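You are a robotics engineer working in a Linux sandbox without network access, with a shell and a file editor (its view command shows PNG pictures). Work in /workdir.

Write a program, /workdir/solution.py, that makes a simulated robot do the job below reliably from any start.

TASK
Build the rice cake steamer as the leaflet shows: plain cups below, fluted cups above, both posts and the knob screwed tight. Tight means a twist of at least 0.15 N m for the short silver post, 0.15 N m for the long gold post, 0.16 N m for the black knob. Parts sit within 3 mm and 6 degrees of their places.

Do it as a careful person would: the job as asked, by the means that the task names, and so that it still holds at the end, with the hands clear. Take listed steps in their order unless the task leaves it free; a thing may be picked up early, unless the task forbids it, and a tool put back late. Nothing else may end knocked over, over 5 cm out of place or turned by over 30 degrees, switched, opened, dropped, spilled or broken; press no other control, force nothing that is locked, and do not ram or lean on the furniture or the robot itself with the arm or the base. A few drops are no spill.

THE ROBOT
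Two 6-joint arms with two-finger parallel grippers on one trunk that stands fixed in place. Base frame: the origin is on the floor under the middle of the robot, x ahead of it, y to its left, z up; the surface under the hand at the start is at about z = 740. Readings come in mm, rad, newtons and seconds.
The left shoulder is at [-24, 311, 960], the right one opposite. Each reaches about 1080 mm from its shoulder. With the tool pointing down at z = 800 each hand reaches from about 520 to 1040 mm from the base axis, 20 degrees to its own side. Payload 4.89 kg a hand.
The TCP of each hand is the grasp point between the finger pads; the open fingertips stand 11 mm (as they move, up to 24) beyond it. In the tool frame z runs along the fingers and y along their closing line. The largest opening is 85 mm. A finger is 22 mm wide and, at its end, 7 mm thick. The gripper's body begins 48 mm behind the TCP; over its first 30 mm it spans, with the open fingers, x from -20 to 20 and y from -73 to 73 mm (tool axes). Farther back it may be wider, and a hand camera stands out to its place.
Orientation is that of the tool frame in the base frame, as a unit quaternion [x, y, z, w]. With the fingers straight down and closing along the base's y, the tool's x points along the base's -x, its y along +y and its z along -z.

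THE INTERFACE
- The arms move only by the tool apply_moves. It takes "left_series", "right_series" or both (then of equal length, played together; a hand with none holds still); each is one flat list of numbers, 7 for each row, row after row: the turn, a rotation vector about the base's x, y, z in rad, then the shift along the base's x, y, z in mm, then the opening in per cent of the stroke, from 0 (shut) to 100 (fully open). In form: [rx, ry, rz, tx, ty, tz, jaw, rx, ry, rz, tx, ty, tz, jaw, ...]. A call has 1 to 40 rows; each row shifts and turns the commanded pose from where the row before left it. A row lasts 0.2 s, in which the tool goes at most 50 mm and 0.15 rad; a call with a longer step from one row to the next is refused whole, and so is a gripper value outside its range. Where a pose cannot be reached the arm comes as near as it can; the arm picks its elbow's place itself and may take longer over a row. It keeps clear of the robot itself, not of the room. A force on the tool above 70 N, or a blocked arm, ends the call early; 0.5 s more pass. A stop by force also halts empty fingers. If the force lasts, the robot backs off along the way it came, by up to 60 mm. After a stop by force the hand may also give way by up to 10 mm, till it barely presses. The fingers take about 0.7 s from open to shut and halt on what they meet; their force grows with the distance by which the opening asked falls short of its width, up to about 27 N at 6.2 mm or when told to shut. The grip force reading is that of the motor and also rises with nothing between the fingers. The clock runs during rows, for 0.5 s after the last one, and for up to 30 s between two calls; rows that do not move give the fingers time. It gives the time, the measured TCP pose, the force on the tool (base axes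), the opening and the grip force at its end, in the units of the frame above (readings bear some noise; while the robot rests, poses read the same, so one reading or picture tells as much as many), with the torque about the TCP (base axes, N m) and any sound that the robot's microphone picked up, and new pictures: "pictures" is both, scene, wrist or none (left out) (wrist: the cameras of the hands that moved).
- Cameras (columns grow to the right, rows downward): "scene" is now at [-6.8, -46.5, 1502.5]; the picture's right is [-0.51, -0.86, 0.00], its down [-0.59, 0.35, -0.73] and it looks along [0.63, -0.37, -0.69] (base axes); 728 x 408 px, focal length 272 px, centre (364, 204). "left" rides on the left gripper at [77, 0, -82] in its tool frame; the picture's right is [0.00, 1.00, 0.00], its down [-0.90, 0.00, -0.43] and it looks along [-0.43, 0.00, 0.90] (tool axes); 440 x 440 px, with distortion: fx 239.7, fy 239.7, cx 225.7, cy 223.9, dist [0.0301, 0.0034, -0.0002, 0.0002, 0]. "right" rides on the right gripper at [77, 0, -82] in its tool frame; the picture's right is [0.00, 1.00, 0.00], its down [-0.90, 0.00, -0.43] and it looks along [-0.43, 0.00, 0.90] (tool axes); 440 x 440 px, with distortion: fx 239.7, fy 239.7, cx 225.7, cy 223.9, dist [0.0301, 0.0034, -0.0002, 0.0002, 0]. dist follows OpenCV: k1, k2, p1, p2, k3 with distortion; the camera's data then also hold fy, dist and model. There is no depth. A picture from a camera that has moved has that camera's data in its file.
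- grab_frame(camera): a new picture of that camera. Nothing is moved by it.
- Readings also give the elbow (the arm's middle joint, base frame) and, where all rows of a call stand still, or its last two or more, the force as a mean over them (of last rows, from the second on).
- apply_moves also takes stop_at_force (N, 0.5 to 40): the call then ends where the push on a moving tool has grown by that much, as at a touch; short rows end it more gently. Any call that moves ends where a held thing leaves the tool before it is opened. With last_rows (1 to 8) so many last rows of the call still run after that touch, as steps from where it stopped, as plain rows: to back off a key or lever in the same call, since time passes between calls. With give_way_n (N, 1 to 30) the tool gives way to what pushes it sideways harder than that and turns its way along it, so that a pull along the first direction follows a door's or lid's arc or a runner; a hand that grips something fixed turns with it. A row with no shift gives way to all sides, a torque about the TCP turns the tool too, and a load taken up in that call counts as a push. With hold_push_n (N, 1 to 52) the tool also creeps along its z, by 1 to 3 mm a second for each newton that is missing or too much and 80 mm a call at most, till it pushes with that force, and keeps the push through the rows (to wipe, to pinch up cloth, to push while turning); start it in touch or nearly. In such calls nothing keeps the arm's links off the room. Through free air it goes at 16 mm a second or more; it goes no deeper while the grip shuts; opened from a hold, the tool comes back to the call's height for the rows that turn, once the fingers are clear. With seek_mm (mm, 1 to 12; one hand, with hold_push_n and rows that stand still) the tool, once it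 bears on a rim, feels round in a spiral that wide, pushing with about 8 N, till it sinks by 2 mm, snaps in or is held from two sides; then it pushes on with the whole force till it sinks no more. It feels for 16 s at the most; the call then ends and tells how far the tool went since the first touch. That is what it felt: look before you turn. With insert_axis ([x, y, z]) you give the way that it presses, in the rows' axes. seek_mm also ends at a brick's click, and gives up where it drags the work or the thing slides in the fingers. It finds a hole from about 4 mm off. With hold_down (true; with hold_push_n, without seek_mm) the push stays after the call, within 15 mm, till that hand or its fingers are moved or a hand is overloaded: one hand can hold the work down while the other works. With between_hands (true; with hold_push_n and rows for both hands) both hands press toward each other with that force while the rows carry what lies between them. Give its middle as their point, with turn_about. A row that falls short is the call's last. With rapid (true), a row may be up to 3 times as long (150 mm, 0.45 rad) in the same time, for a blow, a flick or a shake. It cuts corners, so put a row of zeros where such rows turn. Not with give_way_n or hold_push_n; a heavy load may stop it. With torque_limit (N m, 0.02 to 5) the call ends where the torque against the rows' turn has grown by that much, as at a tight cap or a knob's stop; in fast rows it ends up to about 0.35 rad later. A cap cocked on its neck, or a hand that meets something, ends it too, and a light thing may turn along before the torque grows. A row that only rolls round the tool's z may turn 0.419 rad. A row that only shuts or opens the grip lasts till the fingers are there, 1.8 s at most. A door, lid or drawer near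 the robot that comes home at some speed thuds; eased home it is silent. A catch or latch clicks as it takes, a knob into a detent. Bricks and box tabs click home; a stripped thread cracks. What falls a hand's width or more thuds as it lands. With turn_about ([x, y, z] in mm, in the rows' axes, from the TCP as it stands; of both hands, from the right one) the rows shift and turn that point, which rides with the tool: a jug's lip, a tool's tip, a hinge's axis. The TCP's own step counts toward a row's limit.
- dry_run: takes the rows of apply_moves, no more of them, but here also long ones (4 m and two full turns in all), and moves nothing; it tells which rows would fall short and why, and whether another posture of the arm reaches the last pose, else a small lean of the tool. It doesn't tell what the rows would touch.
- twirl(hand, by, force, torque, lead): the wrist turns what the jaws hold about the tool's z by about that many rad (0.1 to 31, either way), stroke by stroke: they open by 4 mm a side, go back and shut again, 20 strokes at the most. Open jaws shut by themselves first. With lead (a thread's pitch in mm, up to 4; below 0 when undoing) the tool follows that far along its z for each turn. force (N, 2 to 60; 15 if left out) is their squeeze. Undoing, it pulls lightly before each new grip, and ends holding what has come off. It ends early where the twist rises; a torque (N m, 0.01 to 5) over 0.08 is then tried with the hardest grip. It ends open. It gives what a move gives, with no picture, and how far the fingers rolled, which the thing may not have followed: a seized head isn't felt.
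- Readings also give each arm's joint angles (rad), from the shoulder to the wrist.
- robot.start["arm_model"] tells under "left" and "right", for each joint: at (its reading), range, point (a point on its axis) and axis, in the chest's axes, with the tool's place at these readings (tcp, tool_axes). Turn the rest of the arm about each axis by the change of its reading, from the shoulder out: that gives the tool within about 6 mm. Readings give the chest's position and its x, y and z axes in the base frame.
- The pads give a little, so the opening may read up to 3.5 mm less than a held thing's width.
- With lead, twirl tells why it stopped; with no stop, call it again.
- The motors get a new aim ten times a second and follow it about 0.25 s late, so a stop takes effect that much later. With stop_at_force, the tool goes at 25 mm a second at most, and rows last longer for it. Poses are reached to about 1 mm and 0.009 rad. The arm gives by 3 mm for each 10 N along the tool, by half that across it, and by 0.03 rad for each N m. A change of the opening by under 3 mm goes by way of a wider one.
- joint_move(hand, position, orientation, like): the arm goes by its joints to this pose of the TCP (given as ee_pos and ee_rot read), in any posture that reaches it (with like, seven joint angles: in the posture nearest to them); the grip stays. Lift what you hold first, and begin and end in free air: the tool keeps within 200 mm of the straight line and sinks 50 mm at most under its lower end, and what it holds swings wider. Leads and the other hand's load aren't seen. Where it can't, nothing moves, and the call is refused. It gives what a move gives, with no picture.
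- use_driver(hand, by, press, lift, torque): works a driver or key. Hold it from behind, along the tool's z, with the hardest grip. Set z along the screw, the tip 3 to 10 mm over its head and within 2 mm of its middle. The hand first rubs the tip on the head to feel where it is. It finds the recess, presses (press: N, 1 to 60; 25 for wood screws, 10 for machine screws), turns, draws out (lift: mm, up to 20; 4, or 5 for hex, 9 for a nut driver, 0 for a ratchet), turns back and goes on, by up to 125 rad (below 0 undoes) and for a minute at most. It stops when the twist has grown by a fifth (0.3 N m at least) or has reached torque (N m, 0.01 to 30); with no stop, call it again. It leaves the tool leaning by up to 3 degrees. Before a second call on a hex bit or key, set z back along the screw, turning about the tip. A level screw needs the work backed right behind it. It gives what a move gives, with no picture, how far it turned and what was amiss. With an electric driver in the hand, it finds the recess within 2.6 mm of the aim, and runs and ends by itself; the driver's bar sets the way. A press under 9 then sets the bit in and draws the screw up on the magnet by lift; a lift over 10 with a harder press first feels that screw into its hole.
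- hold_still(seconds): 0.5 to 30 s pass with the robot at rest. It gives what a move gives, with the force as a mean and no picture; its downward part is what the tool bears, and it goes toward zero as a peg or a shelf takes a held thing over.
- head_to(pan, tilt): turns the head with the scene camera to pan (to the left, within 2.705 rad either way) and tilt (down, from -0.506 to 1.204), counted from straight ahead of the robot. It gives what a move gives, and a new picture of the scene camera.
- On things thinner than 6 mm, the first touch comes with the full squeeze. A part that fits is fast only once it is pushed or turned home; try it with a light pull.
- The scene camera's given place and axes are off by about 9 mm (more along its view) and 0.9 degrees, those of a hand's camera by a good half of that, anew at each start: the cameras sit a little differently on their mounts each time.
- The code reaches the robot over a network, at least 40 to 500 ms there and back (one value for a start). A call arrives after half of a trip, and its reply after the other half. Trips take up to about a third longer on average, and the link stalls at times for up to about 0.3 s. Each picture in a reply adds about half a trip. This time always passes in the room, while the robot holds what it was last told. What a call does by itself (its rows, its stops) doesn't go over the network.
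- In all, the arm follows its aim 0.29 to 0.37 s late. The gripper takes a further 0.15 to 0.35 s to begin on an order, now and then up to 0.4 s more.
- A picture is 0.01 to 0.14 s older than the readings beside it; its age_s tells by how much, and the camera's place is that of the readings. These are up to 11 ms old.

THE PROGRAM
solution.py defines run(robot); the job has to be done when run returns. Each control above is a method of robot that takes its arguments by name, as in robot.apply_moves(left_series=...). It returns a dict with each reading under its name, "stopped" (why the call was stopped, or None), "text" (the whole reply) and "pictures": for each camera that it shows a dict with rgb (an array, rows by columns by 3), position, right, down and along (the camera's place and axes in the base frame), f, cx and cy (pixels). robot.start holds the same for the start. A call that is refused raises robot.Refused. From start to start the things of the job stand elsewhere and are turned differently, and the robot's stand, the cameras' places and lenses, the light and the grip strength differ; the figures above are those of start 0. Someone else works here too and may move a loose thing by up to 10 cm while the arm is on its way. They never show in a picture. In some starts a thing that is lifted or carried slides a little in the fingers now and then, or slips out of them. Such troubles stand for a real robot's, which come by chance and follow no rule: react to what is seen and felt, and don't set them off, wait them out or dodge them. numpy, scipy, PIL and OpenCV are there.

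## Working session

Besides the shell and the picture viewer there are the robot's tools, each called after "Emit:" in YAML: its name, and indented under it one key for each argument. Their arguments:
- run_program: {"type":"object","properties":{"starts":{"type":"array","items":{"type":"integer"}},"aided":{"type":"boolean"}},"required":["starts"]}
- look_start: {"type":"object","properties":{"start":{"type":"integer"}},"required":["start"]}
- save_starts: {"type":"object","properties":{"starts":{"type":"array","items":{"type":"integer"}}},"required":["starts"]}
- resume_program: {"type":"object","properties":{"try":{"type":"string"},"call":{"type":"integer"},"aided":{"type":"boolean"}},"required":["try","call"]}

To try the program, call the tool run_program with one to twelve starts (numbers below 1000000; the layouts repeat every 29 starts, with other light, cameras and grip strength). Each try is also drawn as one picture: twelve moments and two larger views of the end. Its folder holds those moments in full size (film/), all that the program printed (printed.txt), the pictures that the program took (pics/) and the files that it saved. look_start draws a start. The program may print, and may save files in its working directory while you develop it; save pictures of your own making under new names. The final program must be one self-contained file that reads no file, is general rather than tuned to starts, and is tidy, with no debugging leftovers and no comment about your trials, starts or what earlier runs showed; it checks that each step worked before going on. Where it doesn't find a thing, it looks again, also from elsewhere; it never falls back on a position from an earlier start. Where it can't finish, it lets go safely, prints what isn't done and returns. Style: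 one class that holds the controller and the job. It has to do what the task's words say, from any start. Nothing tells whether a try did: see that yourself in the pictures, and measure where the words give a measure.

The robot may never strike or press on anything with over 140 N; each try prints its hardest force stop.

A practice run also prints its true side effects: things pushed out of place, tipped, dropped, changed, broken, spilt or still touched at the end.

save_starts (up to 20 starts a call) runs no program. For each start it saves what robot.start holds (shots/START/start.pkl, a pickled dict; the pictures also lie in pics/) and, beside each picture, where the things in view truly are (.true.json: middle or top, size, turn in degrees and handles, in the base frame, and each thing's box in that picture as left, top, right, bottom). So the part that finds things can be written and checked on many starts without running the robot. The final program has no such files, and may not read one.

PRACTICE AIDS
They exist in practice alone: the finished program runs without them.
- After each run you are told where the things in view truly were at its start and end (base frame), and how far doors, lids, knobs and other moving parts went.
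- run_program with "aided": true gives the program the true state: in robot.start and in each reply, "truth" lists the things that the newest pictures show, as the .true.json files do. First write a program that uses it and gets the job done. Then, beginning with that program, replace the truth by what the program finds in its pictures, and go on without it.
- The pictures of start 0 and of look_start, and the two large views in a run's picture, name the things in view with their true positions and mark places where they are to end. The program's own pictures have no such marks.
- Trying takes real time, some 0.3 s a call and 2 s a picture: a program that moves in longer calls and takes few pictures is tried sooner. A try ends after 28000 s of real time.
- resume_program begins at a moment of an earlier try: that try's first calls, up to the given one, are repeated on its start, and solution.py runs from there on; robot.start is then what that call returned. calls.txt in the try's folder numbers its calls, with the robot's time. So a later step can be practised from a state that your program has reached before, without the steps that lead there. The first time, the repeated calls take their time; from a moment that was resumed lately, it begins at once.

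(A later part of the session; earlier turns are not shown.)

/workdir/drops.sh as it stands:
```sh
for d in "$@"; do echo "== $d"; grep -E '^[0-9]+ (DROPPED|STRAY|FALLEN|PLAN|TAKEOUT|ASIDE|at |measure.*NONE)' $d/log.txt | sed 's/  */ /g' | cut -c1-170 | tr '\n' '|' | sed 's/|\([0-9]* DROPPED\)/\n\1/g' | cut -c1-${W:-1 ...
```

Emit:
run_program:
  starts: [2,11,28,26,4,13]
  aided: true

```text
start 2: the program ran to its end; ended at 453 s after 208 calls; force stops 0; side effects: none; picture: runs/026_start2/film.png
truly, at the start (base frame, mm): steamer water pan middle [767.0, -534.0, 770.0], turned -135.0 degrees; red spacer middle [825.0, -368.0, 752.0], turned -131.0 degrees; five-hole plate middle [933.0, -417.0, 748.0], turned -135.0 degrees; plain silver cup middle [575.0, -432.0, 753.0], turned -99.0 degrees; plain silver cup middle [655.0, -403.0, 753.0], turned -58.0 degrees; plain silver cup middle [485.0, -649.0, 753.0], turned 39.0 degrees; plain silver cup middle [565.0, -852.0, 753.0], turned 171.0 degrees; plain silver cup middle [546.0, -569.0, 753.0], turned 126.0 degrees; five-hole plate middle [884.0, -226.0, 748.0], turned -110.0 degrees; fluted gold cup middle [617.0, -491.0, 753.0], turned 142.0 degrees; fluted gold cup middle [427.0, -725.0, 753.0], turned 75.0 degrees; fluted gold cup middle [484.0, -501.0, 753.0], turned 135.0 degrees; fluted gold cup middle [446.0, -590.0, 753.0], turned -123.0 degrees; fluted gold cup middle [326.0, -671.0, 753.0], turned 84.0 degrees; cone drip cover middle [626.0, -704.0, 759.0], turned 135.0 degrees; short silver post middle [783.0, -340.0, 771.0], turned 15.0 degrees
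truly, at the end (base frame, mm): steamer water pan middle [766.0, -534.0, 770.0], turned -135.0 degrees; five-hole plate middle [766.0, -533.0, 780.0], turned -136.0 degrees; plain silver cup middle [575.0, -432.0, 753.0], turned -99.0 degrees; plain silver cup middle [655.0, -403.0, 753.0], turned -58.0 degrees; plain silver cup middle [565.0, -852.0, 753.0], turned 171.0 degrees; plain silver cup middle [546.0, -569.0, 753.0], turned 126.0 degrees; five-hole plate middle [771.0, -387.0, 764.0], turned -150.0 degrees; fluted gold cup middle [617.0, -491.0, 753.0], turned 142.0 degrees; fluted gold cup middle [427.0, -725.0, 753.0], turned 75.0 degrees; fluted gold cup middle [484.0, -501.0, 753.0], turned 135.0 degrees; fluted gold cup middle [326.0, -671.0, 753.0], turned 84.0 degrees; cone drip cover middle [626.0, -704.0, 759.0], turned 135.0 degrees; short silver post middle [782.0, -338.0, 771.0], turned 12.0 degrees; long gold post middle [613.0, -344.0, 776.0], turned -132.0 degrees; black knob middle [704.0, -311.0, 755.0], turned -77.0 degrees; leaflet middle [926.0, -705.0, 873.0], turned -135.0 degrees
Setback: the spacer slipped out of the fingers.
Setback: the plate slipped out of the fingers.
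Setback: the plate slipped out of the fingers.
Given up: no silver post could be picked up. Not done: silver post, plain cup, plate, gold post, fluted cup, cover, knob.

start 11: the program ran to its end; ended at 1326 s after 678 calls; force stops 0; side effects: none; picture: runs/026_start11/film.png
truly, at the start (base frame, mm): steamer water pan middle [680.0, -557.0, 770.0], turned -135.0 degrees; red spacer middle [556.0, -353.0, 752.0], turned 82.0 degrees; five-hole plate middle [863.0, -375.0, 748.0], turned -133.0 degrees; plain silver cup middle [507.0, -411.0, 753.0], turned 15.0 degrees; plain silver cup middle [442.0, -482.0, 753.0], turned 147.0 degrees; plain silver cup middle [402.0, -543.0, 753.0], turned 161.0 degrees; plain silver cup middle [466.0, -848.0, 753.0], turned 173.0 degrees; plain silver cup middle [283.0, -635.0, 753.0], turned -48.0 degrees; five-hole plate middle [724.0, -233.0, 748.0], turned 126.0 degrees; fluted gold cup middle [580.0, -464.0, 753.0], turned -24.0 degrees; fluted gold cup middle [520.0, -507.0, 753.0], turned 147.0 degrees; fluted gold cup middle [438.0, -620.0, 753.0], turned 143.0 degrees; fluted gold cup middle [390.0, -669.0, 753.0], turned -59.0 degrees; fluted gold cup middle [352.0, -751.0, 753.0], turned 134.0 degrees; cone drip cover middle [537.0, -719.0, 759.0], turned -49.0 degrees; short silver post middle [663.0, -384.0, 771.0], turned 30.0 degrees
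truly, at the end (base frame, mm): steamer water pan middle [677.0, -558.0, 770.0], turned -135.0 degrees; red spacer middle [678.0, -558.0, 760.0], turned 80.0 degrees; five-hole plate middle [677.0, -557.0, 830.0], turned -134.0 degrees; plain silver cup middle [627.0, -547.0, 774.0], turned -14.0 degrees; plain silver cup middle [671.0, -506.0, 773.0], turned 97.0 degrees; five-hole plate middle [678.0, -558.0, 780.0], turned 79.0 degrees; fluted gold cup middle [626.0, -550.0, 824.0], turned -124.0 degrees; fluted gold cup middle [668.0, -506.0, 824.0], turned 95.0 degrees; cone drip cover middle [678.0, -559.0, 879.0], turned -50.0 degrees; short silver post middle [677.0, -558.0, 819.0], turned 14.0 degrees; long gold post middle [677.0, -558.0, 874.0], turned -80.0 degrees; black knob middle [868.0, -473.0, 752.0], turned 177.0 degrees; leaflet middle [865.0, -684.0, 873.0], turned -135.0 degrees
truly, parts that move: mailer left inner wall turns from 90 (shut) to 0 (open) degrees: -0 at the start, -0 to -0 on the way, -0 at the end; mailer left wall top turns from 90 (shut) to 0 (open) degrees: -0 at the start, -0 to -0 on the way, -0 at the end
Setback: the plate slipped out of the fingers.
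Setback: the plain cup slipped out of the fingers.
Setback: the plain cup slipped out of the fingers.
Setback: the plate slipped out of the fingers.
Setback: a move fell short.
Setback: a move fell short.
Setback: the fluted cup has shifted in the fingers.
Setback: the fluted cup slipped out of the fingers.
Setback: the knob does not go down on the rod.
Given up: the knob does not come tight. Not done: knob.

start 28: the program ran to its end; ended at 1080 s after 585 calls; force stops 0; side effects: none; picture: runs/026_start28/film.png
truly, at the start (base frame, mm): steamer water pan middle [743.0, -496.0, 770.0], turned -140.0 degrees; red spacer middle [773.0, -330.0, 752.0], turned 27.0 degrees; five-hole plate middle [898.0, -382.0, 748.0], turned -135.0 degrees; plain silver cup middle [572.0, -351.0, 753.0], turned -137.0 degrees; plain silver cup middle [381.0, -567.0, 753.0], turned -47.0 degrees; plain silver cup middle [464.0, -479.0, 753.0], turned -88.0 degrees; plain silver cup middle [348.0, -681.0, 753.0], turned 14.0 degrees; plain silver cup middle [276.0, -650.0, 753.0], turned 45.0 degrees; five-hole plate middle [849.0, -191.0, 748.0], turned -110.0 degrees; fluted gold cup middle [612.0, -411.0, 753.0], turned 113.0 degrees; fluted gold cup middle [703.0, -346.0, 753.0], turned -128.0 degrees; fluted gold cup middle [550.0, -513.0, 753.0], turned 158.0 degrees; fluted gold cup middle [493.0, -566.0, 753.0], turned 151.0 degrees; fluted gold cup middle [435.0, -757.0, 753.0], turned 58.0 degrees; cone drip cover middle [580.0, -675.0, 759.0], turned -49.0 degrees; short silver post middle [651.0, -288.0, 771.0], turned 3.0 degrees
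truly, at the end (base frame, mm): steamer water pan middle [747.0, -506.0, 770.0], turned -133.0 degrees; red spacer middle [747.0, -506.0, 760.0], turned 166.0 degrees; five-hole plate middle [748.0, -506.0, 830.0], turned -172.0 degrees; plain silver cup middle [701.0, -531.0, 775.0], turned -76.0 degrees; plain silver cup middle [710.0, -471.0, 775.0], turned 7.0 degrees; five-hole plate middle [747.0, -507.0, 780.0], turned -98.0 degrees; fluted gold cup middle [755.0, -558.0, 823.0], turned 8.0 degrees; fluted gold cup middle [711.0, -469.0, 825.0], turned -125.0 degrees; fluted gold cup middle [701.0, -529.0, 825.0], turned -141.0 degrees; cone drip cover middle [747.0, -506.0, 879.0], turned -72.0 degrees; short silver post middle [747.0, -506.0, 819.0], turned -36.0 degrees; long gold post middle [747.0, -506.0, 874.0], turned -168.0 degrees; black knob middle [747.0, -506.0, 910.0], turned -96.0 degrees; leaflet middle [917.0, -634.0, 873.0], turned -135.0 degrees
Setback: the spacer slipped out of the fingers.
Setback: the plain cup slipped out of the fingers.
Setback: the fluted cup has shifted in the fingers.
Setback: the fluted cup slipped out of the fingers.
Setback: the fluted cup does not go into its hole.
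Setback: the cover slipped out of the fingers.
The steamer is built.

start 26: the program ran to its end; ended at 1736 s after 816 calls; force stops 0; side effects: none; picture: runs/026_start26/film.png
truly, at the start (base frame, mm): steamer water pan middle [782.0, -468.0, 770.0], turned -138.0 degrees; red spacer middle [701.0, -197.0, 752.0], turned 64.0 degrees; five-hole plate middle [939.0, -324.0, 748.0], turned -140.0 degrees; plain silver cup middle [569.0, -355.0, 753.0], turned 137.0 degrees; plain silver cup middle [497.0, -503.0, 753.0], turned -40.0 degrees; plain silver cup middle [632.0, -282.0, 753.0], turned 23.0 degrees; plain silver cup middle [395.0, -548.0, 753.0], turned 53.0 degrees; plain silver cup middle [474.0, -579.0, 753.0], turned -39.0 degrees; five-hole plate middle [852.0, -151.0, 748.0], turned -137.0 degrees; fluted gold cup middle [642.0, -396.0, 753.0], turned 68.0 degrees; fluted gold cup middle [579.0, -466.0, 753.0], turned 118.0 degrees; fluted gold cup middle [714.0, -329.0, 753.0], turned 48.0 degrees; fluted gold cup middle [431.0, -670.0, 753.0], turned -72.0 degrees; fluted gold cup middle [337.0, -617.0, 753.0], turned -156.0 degrees; cone drip cover middle [619.0, -654.0, 759.0], turned 136.0 degrees; short silver post middle [517.0, -436.0, 771.0], turned 152.0 degrees
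truly, at the end (base frame, mm): steamer water pan middle [799.0, -477.0, 770.0], turned -132.0 degrees; red spacer middle [799.0, -477.0, 760.0], turned 146.0 degrees; five-hole plate middle [799.0, -478.0, 830.0], turned -163.0 degrees; plain silver cup middle [774.0, -523.0, 775.0], turned -127.0 degrees; plain silver cup middle [793.0, -426.0, 775.0], turned 22.0 degrees; plain silver cup middle [748.0, -467.0, 775.0], turned 7.0 degrees; five-hole plate middle [799.0, -477.0, 780.0], turned -137.0 degrees; fluted gold cup middle [816.0, -428.0, 823.0], turned 41.0 degrees; fluted gold cup middle [758.0, -446.0, 825.0], turned 43.0 degrees; fluted gold cup middle [757.0, -507.0, 823.0], turned -115.0 degrees; cone drip cover middle [799.0, -478.0, 879.0], turned 102.0 degrees; black knob middle [799.0, -477.0, 910.0], turned 46.0 degrees; leaflet middle [928.0, -623.0, 873.0], turned -135.0 degrees
Setback: the spacer slipped out of the fingers.
Setback: the plain cup slipped out of the fingers.
Setback: the plain cup slipped out of the fingers.
Setback: the plain cup does not go into its hole.
Setback: the gold post slipped out of the fingers.
Setback: the gold post slipped out of the fingers.
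Setback: the fluted cup slipped out of the fingers.
Setback: the fluted cup slipped out of the fingers.
Setback: the cover slipped out of the fingers.
The steamer is built.

start 4: the program ran to its end; ended at 925 s after 398 calls; force stops 0; side effects: none; picture: runs/026_start4/film.png
truly, at the start (base frame, mm): steamer water pan middle [770.0, -497.0, 770.0], turned -134.0 degrees; red spacer middle [922.0, -260.0, 752.0], turned -63.0 degrees; five-hole plate middle [1053.0, -313.0, 748.0], turned 132.0 degrees; plain silver cup middle [615.0, -388.0, 753.0], turned 84.0 degrees; plain silver cup middle [512.0, -422.0, 753.0], turned -7.0 degrees; plain silver cup middle [741.0, -263.0, 753.0], turned 161.0 degrees; plain silver cup middle [436.0, -506.0, 753.0], turned -164.0 degrees; plain silver cup middle [391.0, -570.0, 753.0], turned -160.0 degrees; five-hole plate middle [854.0, -105.0, 748.0], turned 146.0 degrees; fluted gold cup middle [708.0, -345.0, 753.0], turned -153.0 degrees; fluted gold cup middle [595.0, -468.0, 753.0], turned 138.0 degrees; fluted gold cup middle [315.0, -630.0, 753.0], turned -101.0 degrees; fluted gold cup middle [509.0, -539.0, 753.0], turned -38.0 degrees; fluted gold cup middle [409.0, -671.0, 753.0], turned -71.0 degrees; cone drip cover middle [614.0, -640.0, 759.0], turned 140.0 degrees; short silver post middle [953.0, -366.0, 771.0], turned 137.0 degrees
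truly, at the end (base frame, mm): steamer water pan middle [721.0, -472.0, 770.0], turned -100.0 degrees; red spacer middle [721.0, -471.0, 760.0], turned 113.0 degrees; five-hole plate middle [1053.0, -313.0, 748.0], turned 132.0 degrees; plain silver cup middle [672.0, -487.0, 773.0], turned 168.0 degrees; plain silver cup middle [771.0, -487.0, 773.0], turned 12.0 degrees; plain silver cup middle [584.0, -382.0, 753.0], turned -162.0 degrees; plain silver cup middle [721.0, -523.0, 773.0], turned -150.0 degrees; plain silver cup middle [752.0, -429.0, 773.0], turned -36.0 degrees; five-hole plate middle [721.0, -471.0, 780.0], turned -180.0 degrees; fluted gold cup middle [708.0, -345.0, 753.0], turned -153.0 degrees; fluted gold cup middle [595.0, -468.0, 753.0], turned 138.0 degrees; fluted gold cup middle [315.0, -630.0, 753.0], turned -101.0 degrees; fluted gold cup middle [509.0, -539.0, 753.0], turned -38.0 degrees; cone drip cover middle [614.0, -640.0, 759.0], turned 140.0 degrees; short silver post middle [721.0, -472.0, 819.0], turned 134.0 degrees; long gold post middle [901.0, -376.0, 776.0], turned -32.0 degrees
Setback: the spacer slipped out of the fingers.
Setback: the plain cup slipped out of the fingers.
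Setback: the plain cup does not go into its hole.
Setback: the plain cup does not go into its hole.
Setback: the plain cup does not go into its hole.
Setback: the plain cup does not go into its hole.
Setback: the plain cup slipped out of the fingers.
Setback: the plain cup does not go into its hole.
Given up: the setbacks do not end. Not done: plain cup, plate, gold post, fluted cup, cover, knob.

start 13: the program ran to its end; ended at 1150 s after 613 calls; force stops 0; side effects: none; picture: runs/026_start13/film.png
truly, at the start (base frame, mm): steamer water pan middle [728.0, -498.0, 770.0], turned -131.0 degrees; red spacer middle [721.0, -304.0, 752.0], turned -89.0 degrees; five-hole plate middle [898.0, -382.0, 748.0], turned -135.0 degrees; plain silver cup middle [536.0, -379.0, 753.0], turned -178.0 degrees; plain silver cup middle [493.0, -447.0, 753.0], turned -104.0 degrees; plain silver cup middle [429.0, -493.0, 753.0], turned 163.0 degrees; plain silver cup middle [342.0, -591.0, 753.0], turned -29.0 degrees; plain silver cup middle [367.0, -671.0, 753.0], turned -54.0 degrees; five-hole plate middle [849.0, -191.0, 748.0], turned -110.0 degrees; fluted gold cup middle [581.0, -460.0, 753.0], turned -137.0 degrees; fluted gold cup middle [493.0, -560.0, 753.0], turned 169.0 degrees; fluted gold cup middle [439.0, -776.0, 753.0], turned -159.0 degrees; fluted gold cup middle [298.0, -702.0, 753.0], turned 140.0 degrees; fluted gold cup middle [430.0, -607.0, 753.0], turned -134.0 degrees; cone drip cover middle [595.0, -650.0, 759.0], turned 135.0 degrees; short silver post middle [660.0, -396.0, 771.0], turned -140.0 degrees
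truly, at the end (base frame, mm): steamer water pan middle [733.0, -500.0, 770.0], turned -134.0 degrees; red spacer middle [733.0, -499.0, 760.0], turned -57.0 degrees; five-hole plate middle [734.0, -500.0, 830.0], turned -103.0 degrees; plain silver cup middle [706.0, -455.0, 773.0], turned 151.0 degrees; plain silver cup middle [682.0, -511.0, 775.0], turned -3.0 degrees; five-hole plate middle [733.0, -499.0, 780.0], turned -113.0 degrees; fluted gold cup middle [738.0, -552.0, 825.0], turned 171.0 degrees; fluted gold cup middle [784.0, -512.0, 824.0], turned -168.0 degrees; fluted gold cup middle [686.0, -520.0, 825.0], turned 11.0 degrees; fluted gold cup middle [695.0, -464.0, 838.0], turned 10.0 degrees; fluted gold cup middle [761.0, -456.0, 825.0], turned -53.0 degrees; cone drip cover middle [595.0, -650.0, 759.0], turned 135.0 degrees; short silver post middle [733.0, -500.0, 819.0], turned -138.0 degrees; long gold post middle [733.0, -500.0, 874.0], turned -106.0 degrees; black knob middle [647.0, -285.0, 752.0], turned 104.0 degrees; leaflet middle [892.0, -659.0, 873.0], turned -135.0 degrees
Setback: the spacer slipped out of the fingers.
Setback: the plain cup slipped out of the fingers.
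Setback: the plain cup slipped out of the fingers.
Setback: the fluted cup slipped out of the fingers.
Setback: the fluted cup slipped out of the fingers.
Setback: the fluted cup has shifted in the fingers.
Setback: the fluted cup slipped out of the fingers.
Setback: the fluted cup does not go into its hole.
Given up: no fluted cup could be picked up. Not done: fluted cup, cover, knob.
```

```bash
cd /workdir; W=3500 bash drops.sh runs/026* | sed 's/ measure [a-z]* [a-z]* \[[^]]*\] NONE[^|]*/ none/g; s/row [0-9/]* at \[[^]]*\]//; s/now \[.*\]|\([0-9]* STRAY\)/|\1/; s/ fluted cup/ F/g; s/ plain cup/ P/g' | cut -c1-620
```

```text
== runs/026_start11
50 DROPPED plate  R 212.02 filled 0 now []|65 FALLEN plate heaped 0.95 0.00 [ 700. -356.] true [700.0, -356.0, 748.0] 0|67 FALLEN plate heaped 0.95 0.00 [ 699.8 -355.5] true [700.0, -356.0, 748.0] 0
161 DROPPED P  R 33.58 filled 1 |166 STRAY P [ 662. -586.4] true [663.0, -587.0, 788.0] 0|166 TAKEOUT P [ 662. -586.4]|173 ASIDE P 0.00|177 at [ 652. -400.]
221 DROPPED P  R 44.81 filled 3 now [(655, -603, 775, 1, 'R', 51), (716, -596, 775, 0, 'R', 52), (648, -556, 788, 0, 'R', 31), (728|226 STRAY P [ 644.2 -556.2] true [648.0, -556.0, 788.0] 0|226 TAKEOUT P [ 644.2 -556.2]|233 ASIDE P 0.00|237 at [ 732. -408.]
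285 DROPPED plate  R 116.86 filled 5 now [(758, -483, 816, 17, 'R', 109), (681, -558, 780, 0, 'R', 1)]|300 FALLEN plate heaped 0.61 0.00 [ 180. -828.] true [681.0, -558.0, 780.0] 0|302 FALLEN plate heaped 0.55 0.00 [ 180.5 -828.2] true [681.0, -558.0, 780.0] 0|302 PLAN -0.39 0.00 -4.32|308 FALLEN plate heaped 0.56 0.00 [ 179.6 -828.4] true [681.0, -558.0, 780.0] 0|308 PLAN -0.36 0.00 -19.33|314 FALLEN plate heaped 0.55 0.00 [ 180.1 -828.6] true [681.0, -558.0, 780.0] 0|328 FALLEN plate heaped 0.63 0.00 [ 772. -482.] true [758.0, -483.0, 816.0] 17|330 FALLEN plate heaped 0.55 0.00 [ 774.6 -485. ] true [758.0, -483
541 DROPPED F  R 52.59 filled 4 now [(656, -605, 825, 1, 'R', 52), (628, -550, 824, 6, 'R', 51), (717, -595, 823, 1, 'R', 52), (72|546 STRAY F [ 632.4 -551.8] true [628.0, -550.0, 824.0] 6|546 TAKEOUT F [ 632.4 -551.8]|553 ASIDE F 0.00|557 at [ 560. -448.]|611 ASIDE knob -0.00|615 at [ 580. -440.]|617 FALLEN knob lying 0.85 231.00 [ 582.1 -439.3] true [582.0, -439.0, 755.0] 38|617 PLAN -0.16 0.00 7.88|621 ASIDE knob 0.00|625 at [ 600. -376.]|627 FALLEN knob lying 0.84 239.40 [ 600.7 -376.7] true [600.0, -376.0, 755.0] 38|627 PLAN 1.04 0.61 13.61|631 ASIDE knob -0.96|636 at [ 660. -404.]|642 measure knob [ 660. -4

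== runs/026_start13
35 DROPPED spacer  R 81.54 filled 0 |40 STRAY spacer [ 723.1 -446.3] true [726.0, -441.0, 756.0] 0|40 TAKEOUT spacer [ 723.1 -446.3]|47 ASIDE spacer 0.00|51 at [ 704. -352.]
142 DROPPED P  R 35.43 filled 0 |147 STRAY P [ 700.3 -525.8] true [700.0, -526.0, 788.0] 0|147 TAKEOUT P [ 700.3 -525.8]|154 ASIDE P 0.00|158 at [ 616. -384.]
202 DROPPED P  R 61.26 filled 2 |207 STRAY P [ 688.1 -528.4] true [682.0, -532.0, 788.0] 0|207 TAKEOUT P [ 688.1 -528.4]|214 ASIDE P 0.00|218 at [ 688. -344.]
347 DROPPED F  R 73.27 filled 0 |352 STRAY F [ 650.4 -490.2] true [623.0, -484.0, 753.0] 0|352 TAKEOUT F [ 650.4 -490.2]
420 DROPPED F  R 50.63 filled 3 now [(730, -554, 825, 0, 'R', 52), (780, -518, 824, 1, 'R', 51), (700, -460, 831, 32, 'R', 51), (6|425 STRAY F [ 701.7 -465.2] true [700.0, -460.0, 831.0] 32|425 TAKEOUT F [ 701.7 -465.2]|434 TAKEOUT F [ 707.6 -454.8]|441 ASIDE F 0.00|445 at [ 648. -364.]|461 ASIDE F 0.00|465 at [ 572. -508.]
487 DROPPED F  R 75.93 filled 3 now [(731, -551, 825, 0, 'R', 51), (783, -519, 824, 1, 'R', 51), (677, -467, 838, 0, 'R', 66), (76|492 STRAY F [ 669.8 -472.9] true [677.0, -467.0, 838.0] 0|492 TAKEOUT F [ 669.8 -472.9]|501 TAKEOUT F [ 707.8 -454.9]|528 ASIDE F -0.00|532 at [ 648. -364.]|534 TAKEOUT F [ 699.2 -460.4]|572 FALLEN F lying 0.10 216.00 [ 374. -744.] true [738.0, -552.0, 825.0] 0|584 FALLEN F lying 0.12 216.00 [ 378. -744.] true [738.0, -552.0, 825.0] 0|596 FALLEN F lying 0.05 48.00 [ 490. -862.] true [738.0, -552.0, 825.0] 0|608 FALLEN F lying 0.12 48.00 [ 376. -744.] true [738.0, -552.0, 825.0] 0|

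== runs/026_start2
35 DROPPED spacer  R 43.84 filled 0 |40 STRAY spacer [ 776. -505.3] true [779.0, -504.0, 756.0] 0|40 TAKEOUT spacer [ 776. -505.3]|47 ASIDE spacer 0.00|51 at [ 740. -388.]|91 FALLEN plate heaped 0.83 0.00 [ 858. -298.] true [862.0, -297.0, 750.0] 1|93 FALLEN plate heaped 0.84 0.00 [ 860.6 -298.2] true [862.0, -297.0, 750.0] 1
105 DROPPED plate  R 190.48 filled 0 now [(835, -379, 782, 25, 'R', 168)]|120 FALLEN plate heaped 0.66 0.00 [ 630. -716.] true [835.0, -379.0, 782.0] 25|122 FALLEN plate heaped 0.30 0.00 [ 758.6 -722.5] true [933.0, -417.0, 748.0] 0|159 FALLEN silver post lying 0.57 72.00 [ 834. -414.] true [782.0, -338.0, 771.0] 0|161 FALLEN silver post lying 0.54 235.20 [ 827.5 -427.5] true [782.0, -338.0, 771.0] 0|173 FALLEN silver post lying 0.41 144.00 [1078. -530.] true [782.0, -338.0, 771.0] 0|175 FALLEN silver post lying 0.42 348.60 [1028.8 -498. ] true [782.0, -338.0, 771.0] 0|187 FALLEN silver post lying 0.56 72.00 [ 83

== runs/026_start26
35 DROPPED spacer  R 103.40 filled 0 |40 STRAY spacer None
143 DROPPED P  R 74.98 filled 1 |148 STRAY P [ 701.9 -457.7] true [661.0, -442.0, 753.0] 0|148 TAKEOUT P [ 701.9 -457.7]
200 DROPPED P  R 54.39 filled 3 now [(752, -511, 775, 0, 'R', 52), (813, -510, 775, 1, 'R', 52), (780, -416, 775, 2, 'R', 51), (830|205 STRAY P [ 784.6 -425.9] true [780.0, -416.0, 775.0] 2|205 TAKEOUT P [ 784.6 -425.9]|214 TAKEOUT P [ 771.7 -415.6]|245 ASIDE P 0.00|249 at [ 792. -304.]|251 TAKEOUT P [ 788. -412.4]|258 ASIDE P 0.00|262 at [ 828. -232.]
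344 DROPPED gold post  R 88.45 filled 5 |349 STRAY gold post [ 748.5 -475.2] true [753.0, -471.0, 835.0] 78|349 TAKEOUT gold post [ 748.5 -475.2]|356 ASIDE gold post 0.00|360 at [ 652. -512.]|364 none|371 none|386 none|395 none|411 FALLEN gold post lying 0.63 348.00 [ 642. -510.] true [657.0, -513.0, 751.0] 90|413 FALLEN gold post lying 0.84 352.80 [ 642.5 -510.9] true [657.0, -513.0, 751.0] 90|413 PLAN -0.13 0.00 7.88|417 ASIDE gold post 0.00|421 at [ 568. -536.]|423 FALLEN gold post lying 0.84 348.60 [ 567.8 -535.5] true [582.0, -539.0, 751.0] 90|423 PLAN -0.20 -0.96 10.65|427 ASIDE gold post 0.61|431 at [ 560.
441 DROPPED gold post  R 29.84 filled 5 |446 STRAY gold post [ 746.3 -435.9] true [721.0, -452.0, 829.0] 69|446 TAKEOUT gold post [ 746.3 -435.9]|453 ASIDE gold post 0.00|457 at [ 780. -316.]|493 FALLEN gold post lying 0.45 12.00 [ 772. -318.] true [759.0, -320.0, 759.0] 75|495 FALLEN gold post lying 0.79 189.00 [ 775.3 -317.5] true [759.0, -320.0, 759.0] 75|495 PLAN 0.16 0.61 8.67|499 ASIDE gold post -0.96|504 at [ 856. -264.]
558 DROPPED F  R 73.37 filled 0 |563 STRAY F [ 754.5 -490.3] true [750.0, -496.0, 832.0] 36|563 TAKEOUT F [ 754.5 -490.3]|572 TAKEOUT F [ 753.3 -503.6]
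621 DROPPED F  R 67.32 filled 2 now [(732, -487, 838, 0, 'R', 67), (826, -520, 823, 1, 'R', 52), (848, -463, 825, 0, 'R', 51), (76|626 STRAY F [ 734.9 -487.1] true [732.0, -487.0, 838.0] 0|626 TAKEOUT F [ 734.9 -487.1]|633 ASIDE F 0.00|637 at [ 640. -500.]|639 TAKEOUT F [ 765.3 -516.5]|646 ASIDE F 0.00|650 at [ 648. -420.]
714 DROPPED cover  R 182.61 filled 5 now []|729 FALLEN cover heaped 0.98 0.00 [ 672. -602.] true [672.0, -603.0, 759.0] 0|731 FALLEN cover heaped 0.99 0.00 [ 672.3 -603.1] true [672.0, -603.0, 759.0] 0|

== runs/026_start28
35 DROPPED spacer  R 34.76 filled 0 |40 STRAY spacer [ 746. -459.4] true [749.0, -459.0, 756.0] 0|40 TAKEOUT spacer [ 746. -459.4]|47 ASIDE spacer 0.00|51 at [ 772. -348.]
138 DROPPED P  R 51.37 filled 0 |143 STRAY P [ 701.4 -528. ] true [696.0, -534.0, 788.0] 0|143 TAKEOUT P [ 701.4 -528. ]|150 ASIDE P 0.00|154 at [ 776. -312.]|317 ASIDE F 0.01|321 at [ 792. -344.]
335 DROPPED F  R 45.01 filled 0 |340 STRAY F [ 698.5 -513.2] true [695.0, -518.0, 831.0] 29|340 TAKEOUT F [ 698.5 -513.2]|349 TAKEOUT F [ 699.3 -526. ]|407 ASIDE F 0.00|411 at [ 588. -536.]|413 TAKEOUT F [ 706.5 -537.7]|420 ASIDE F 0.00|424 at [ 596. -452.]
485 DROPPED cover  R 203.09 filled 5 now []|500 FALLEN cover heaped 0.97 0.00 [ 608. -650.] true [610.0, -650.0, 759.0] 0|502 FALLEN cover heaped 0.99 0.00 [ 609.7 -650.4] true [610.0, -650.0, 759.0] 0|

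== runs/026_start4
35 DROPPED spacer  R 52.17 filled 0 |40 STRAY spacer [ 795.8 -455.4] true [801.0, -452.0, 756.0] 0|40 TAKEOUT spacer [ 795.8 -455.4]|47 ASIDE spacer 0.00|51 at [ 844. -300.]
152 DROPPED P  R 55.98 filled 1 |157 STRAY P [ 745.9 -529. ] true [742.0, -539.0, 781.0] 29|157 TAKEOUT P [ 745.9 -529. ]|166 TAKEOUT P [ 745.2 -544.4]|209 ASIDE P 0.00|213 at [ 652. -408.]|215 TAKEOUT P [ 754.6 -551.2]|244 ASIDE P 0.00|248 at [ 660. -420.]|250 TAKEOUT P [ 769.7 -561.1]|278 ASIDE P 0.00|282 at [ 660. -420.]|284 TAKEOUT P [ 783.9 -567.7]|314 ASIDE P 0.01|318 at [ 652. -408.]|320 TAKEOUT P [ 763.1 -561.1]
341 DROPPED P  R 46.95 filled 2 now [(713, -506, 781, 30, 'R', 51), (806, -539, 773, 0, 'R', 51), (748, -557, 774, 6, 'R', 51), (80|346 STRAY P [ 721.8 -510.6] true [713.0, -506.0, 781.0] 30|346 TAKEOUT P [ 721.8 -510.6]|355 TAKEOUT P [ 716.1 -497. ]|362 TAKEOUT P [ 746.2 -550.2]|391 ASIDE P 0.00|395 at [ 584. -384.]|
```

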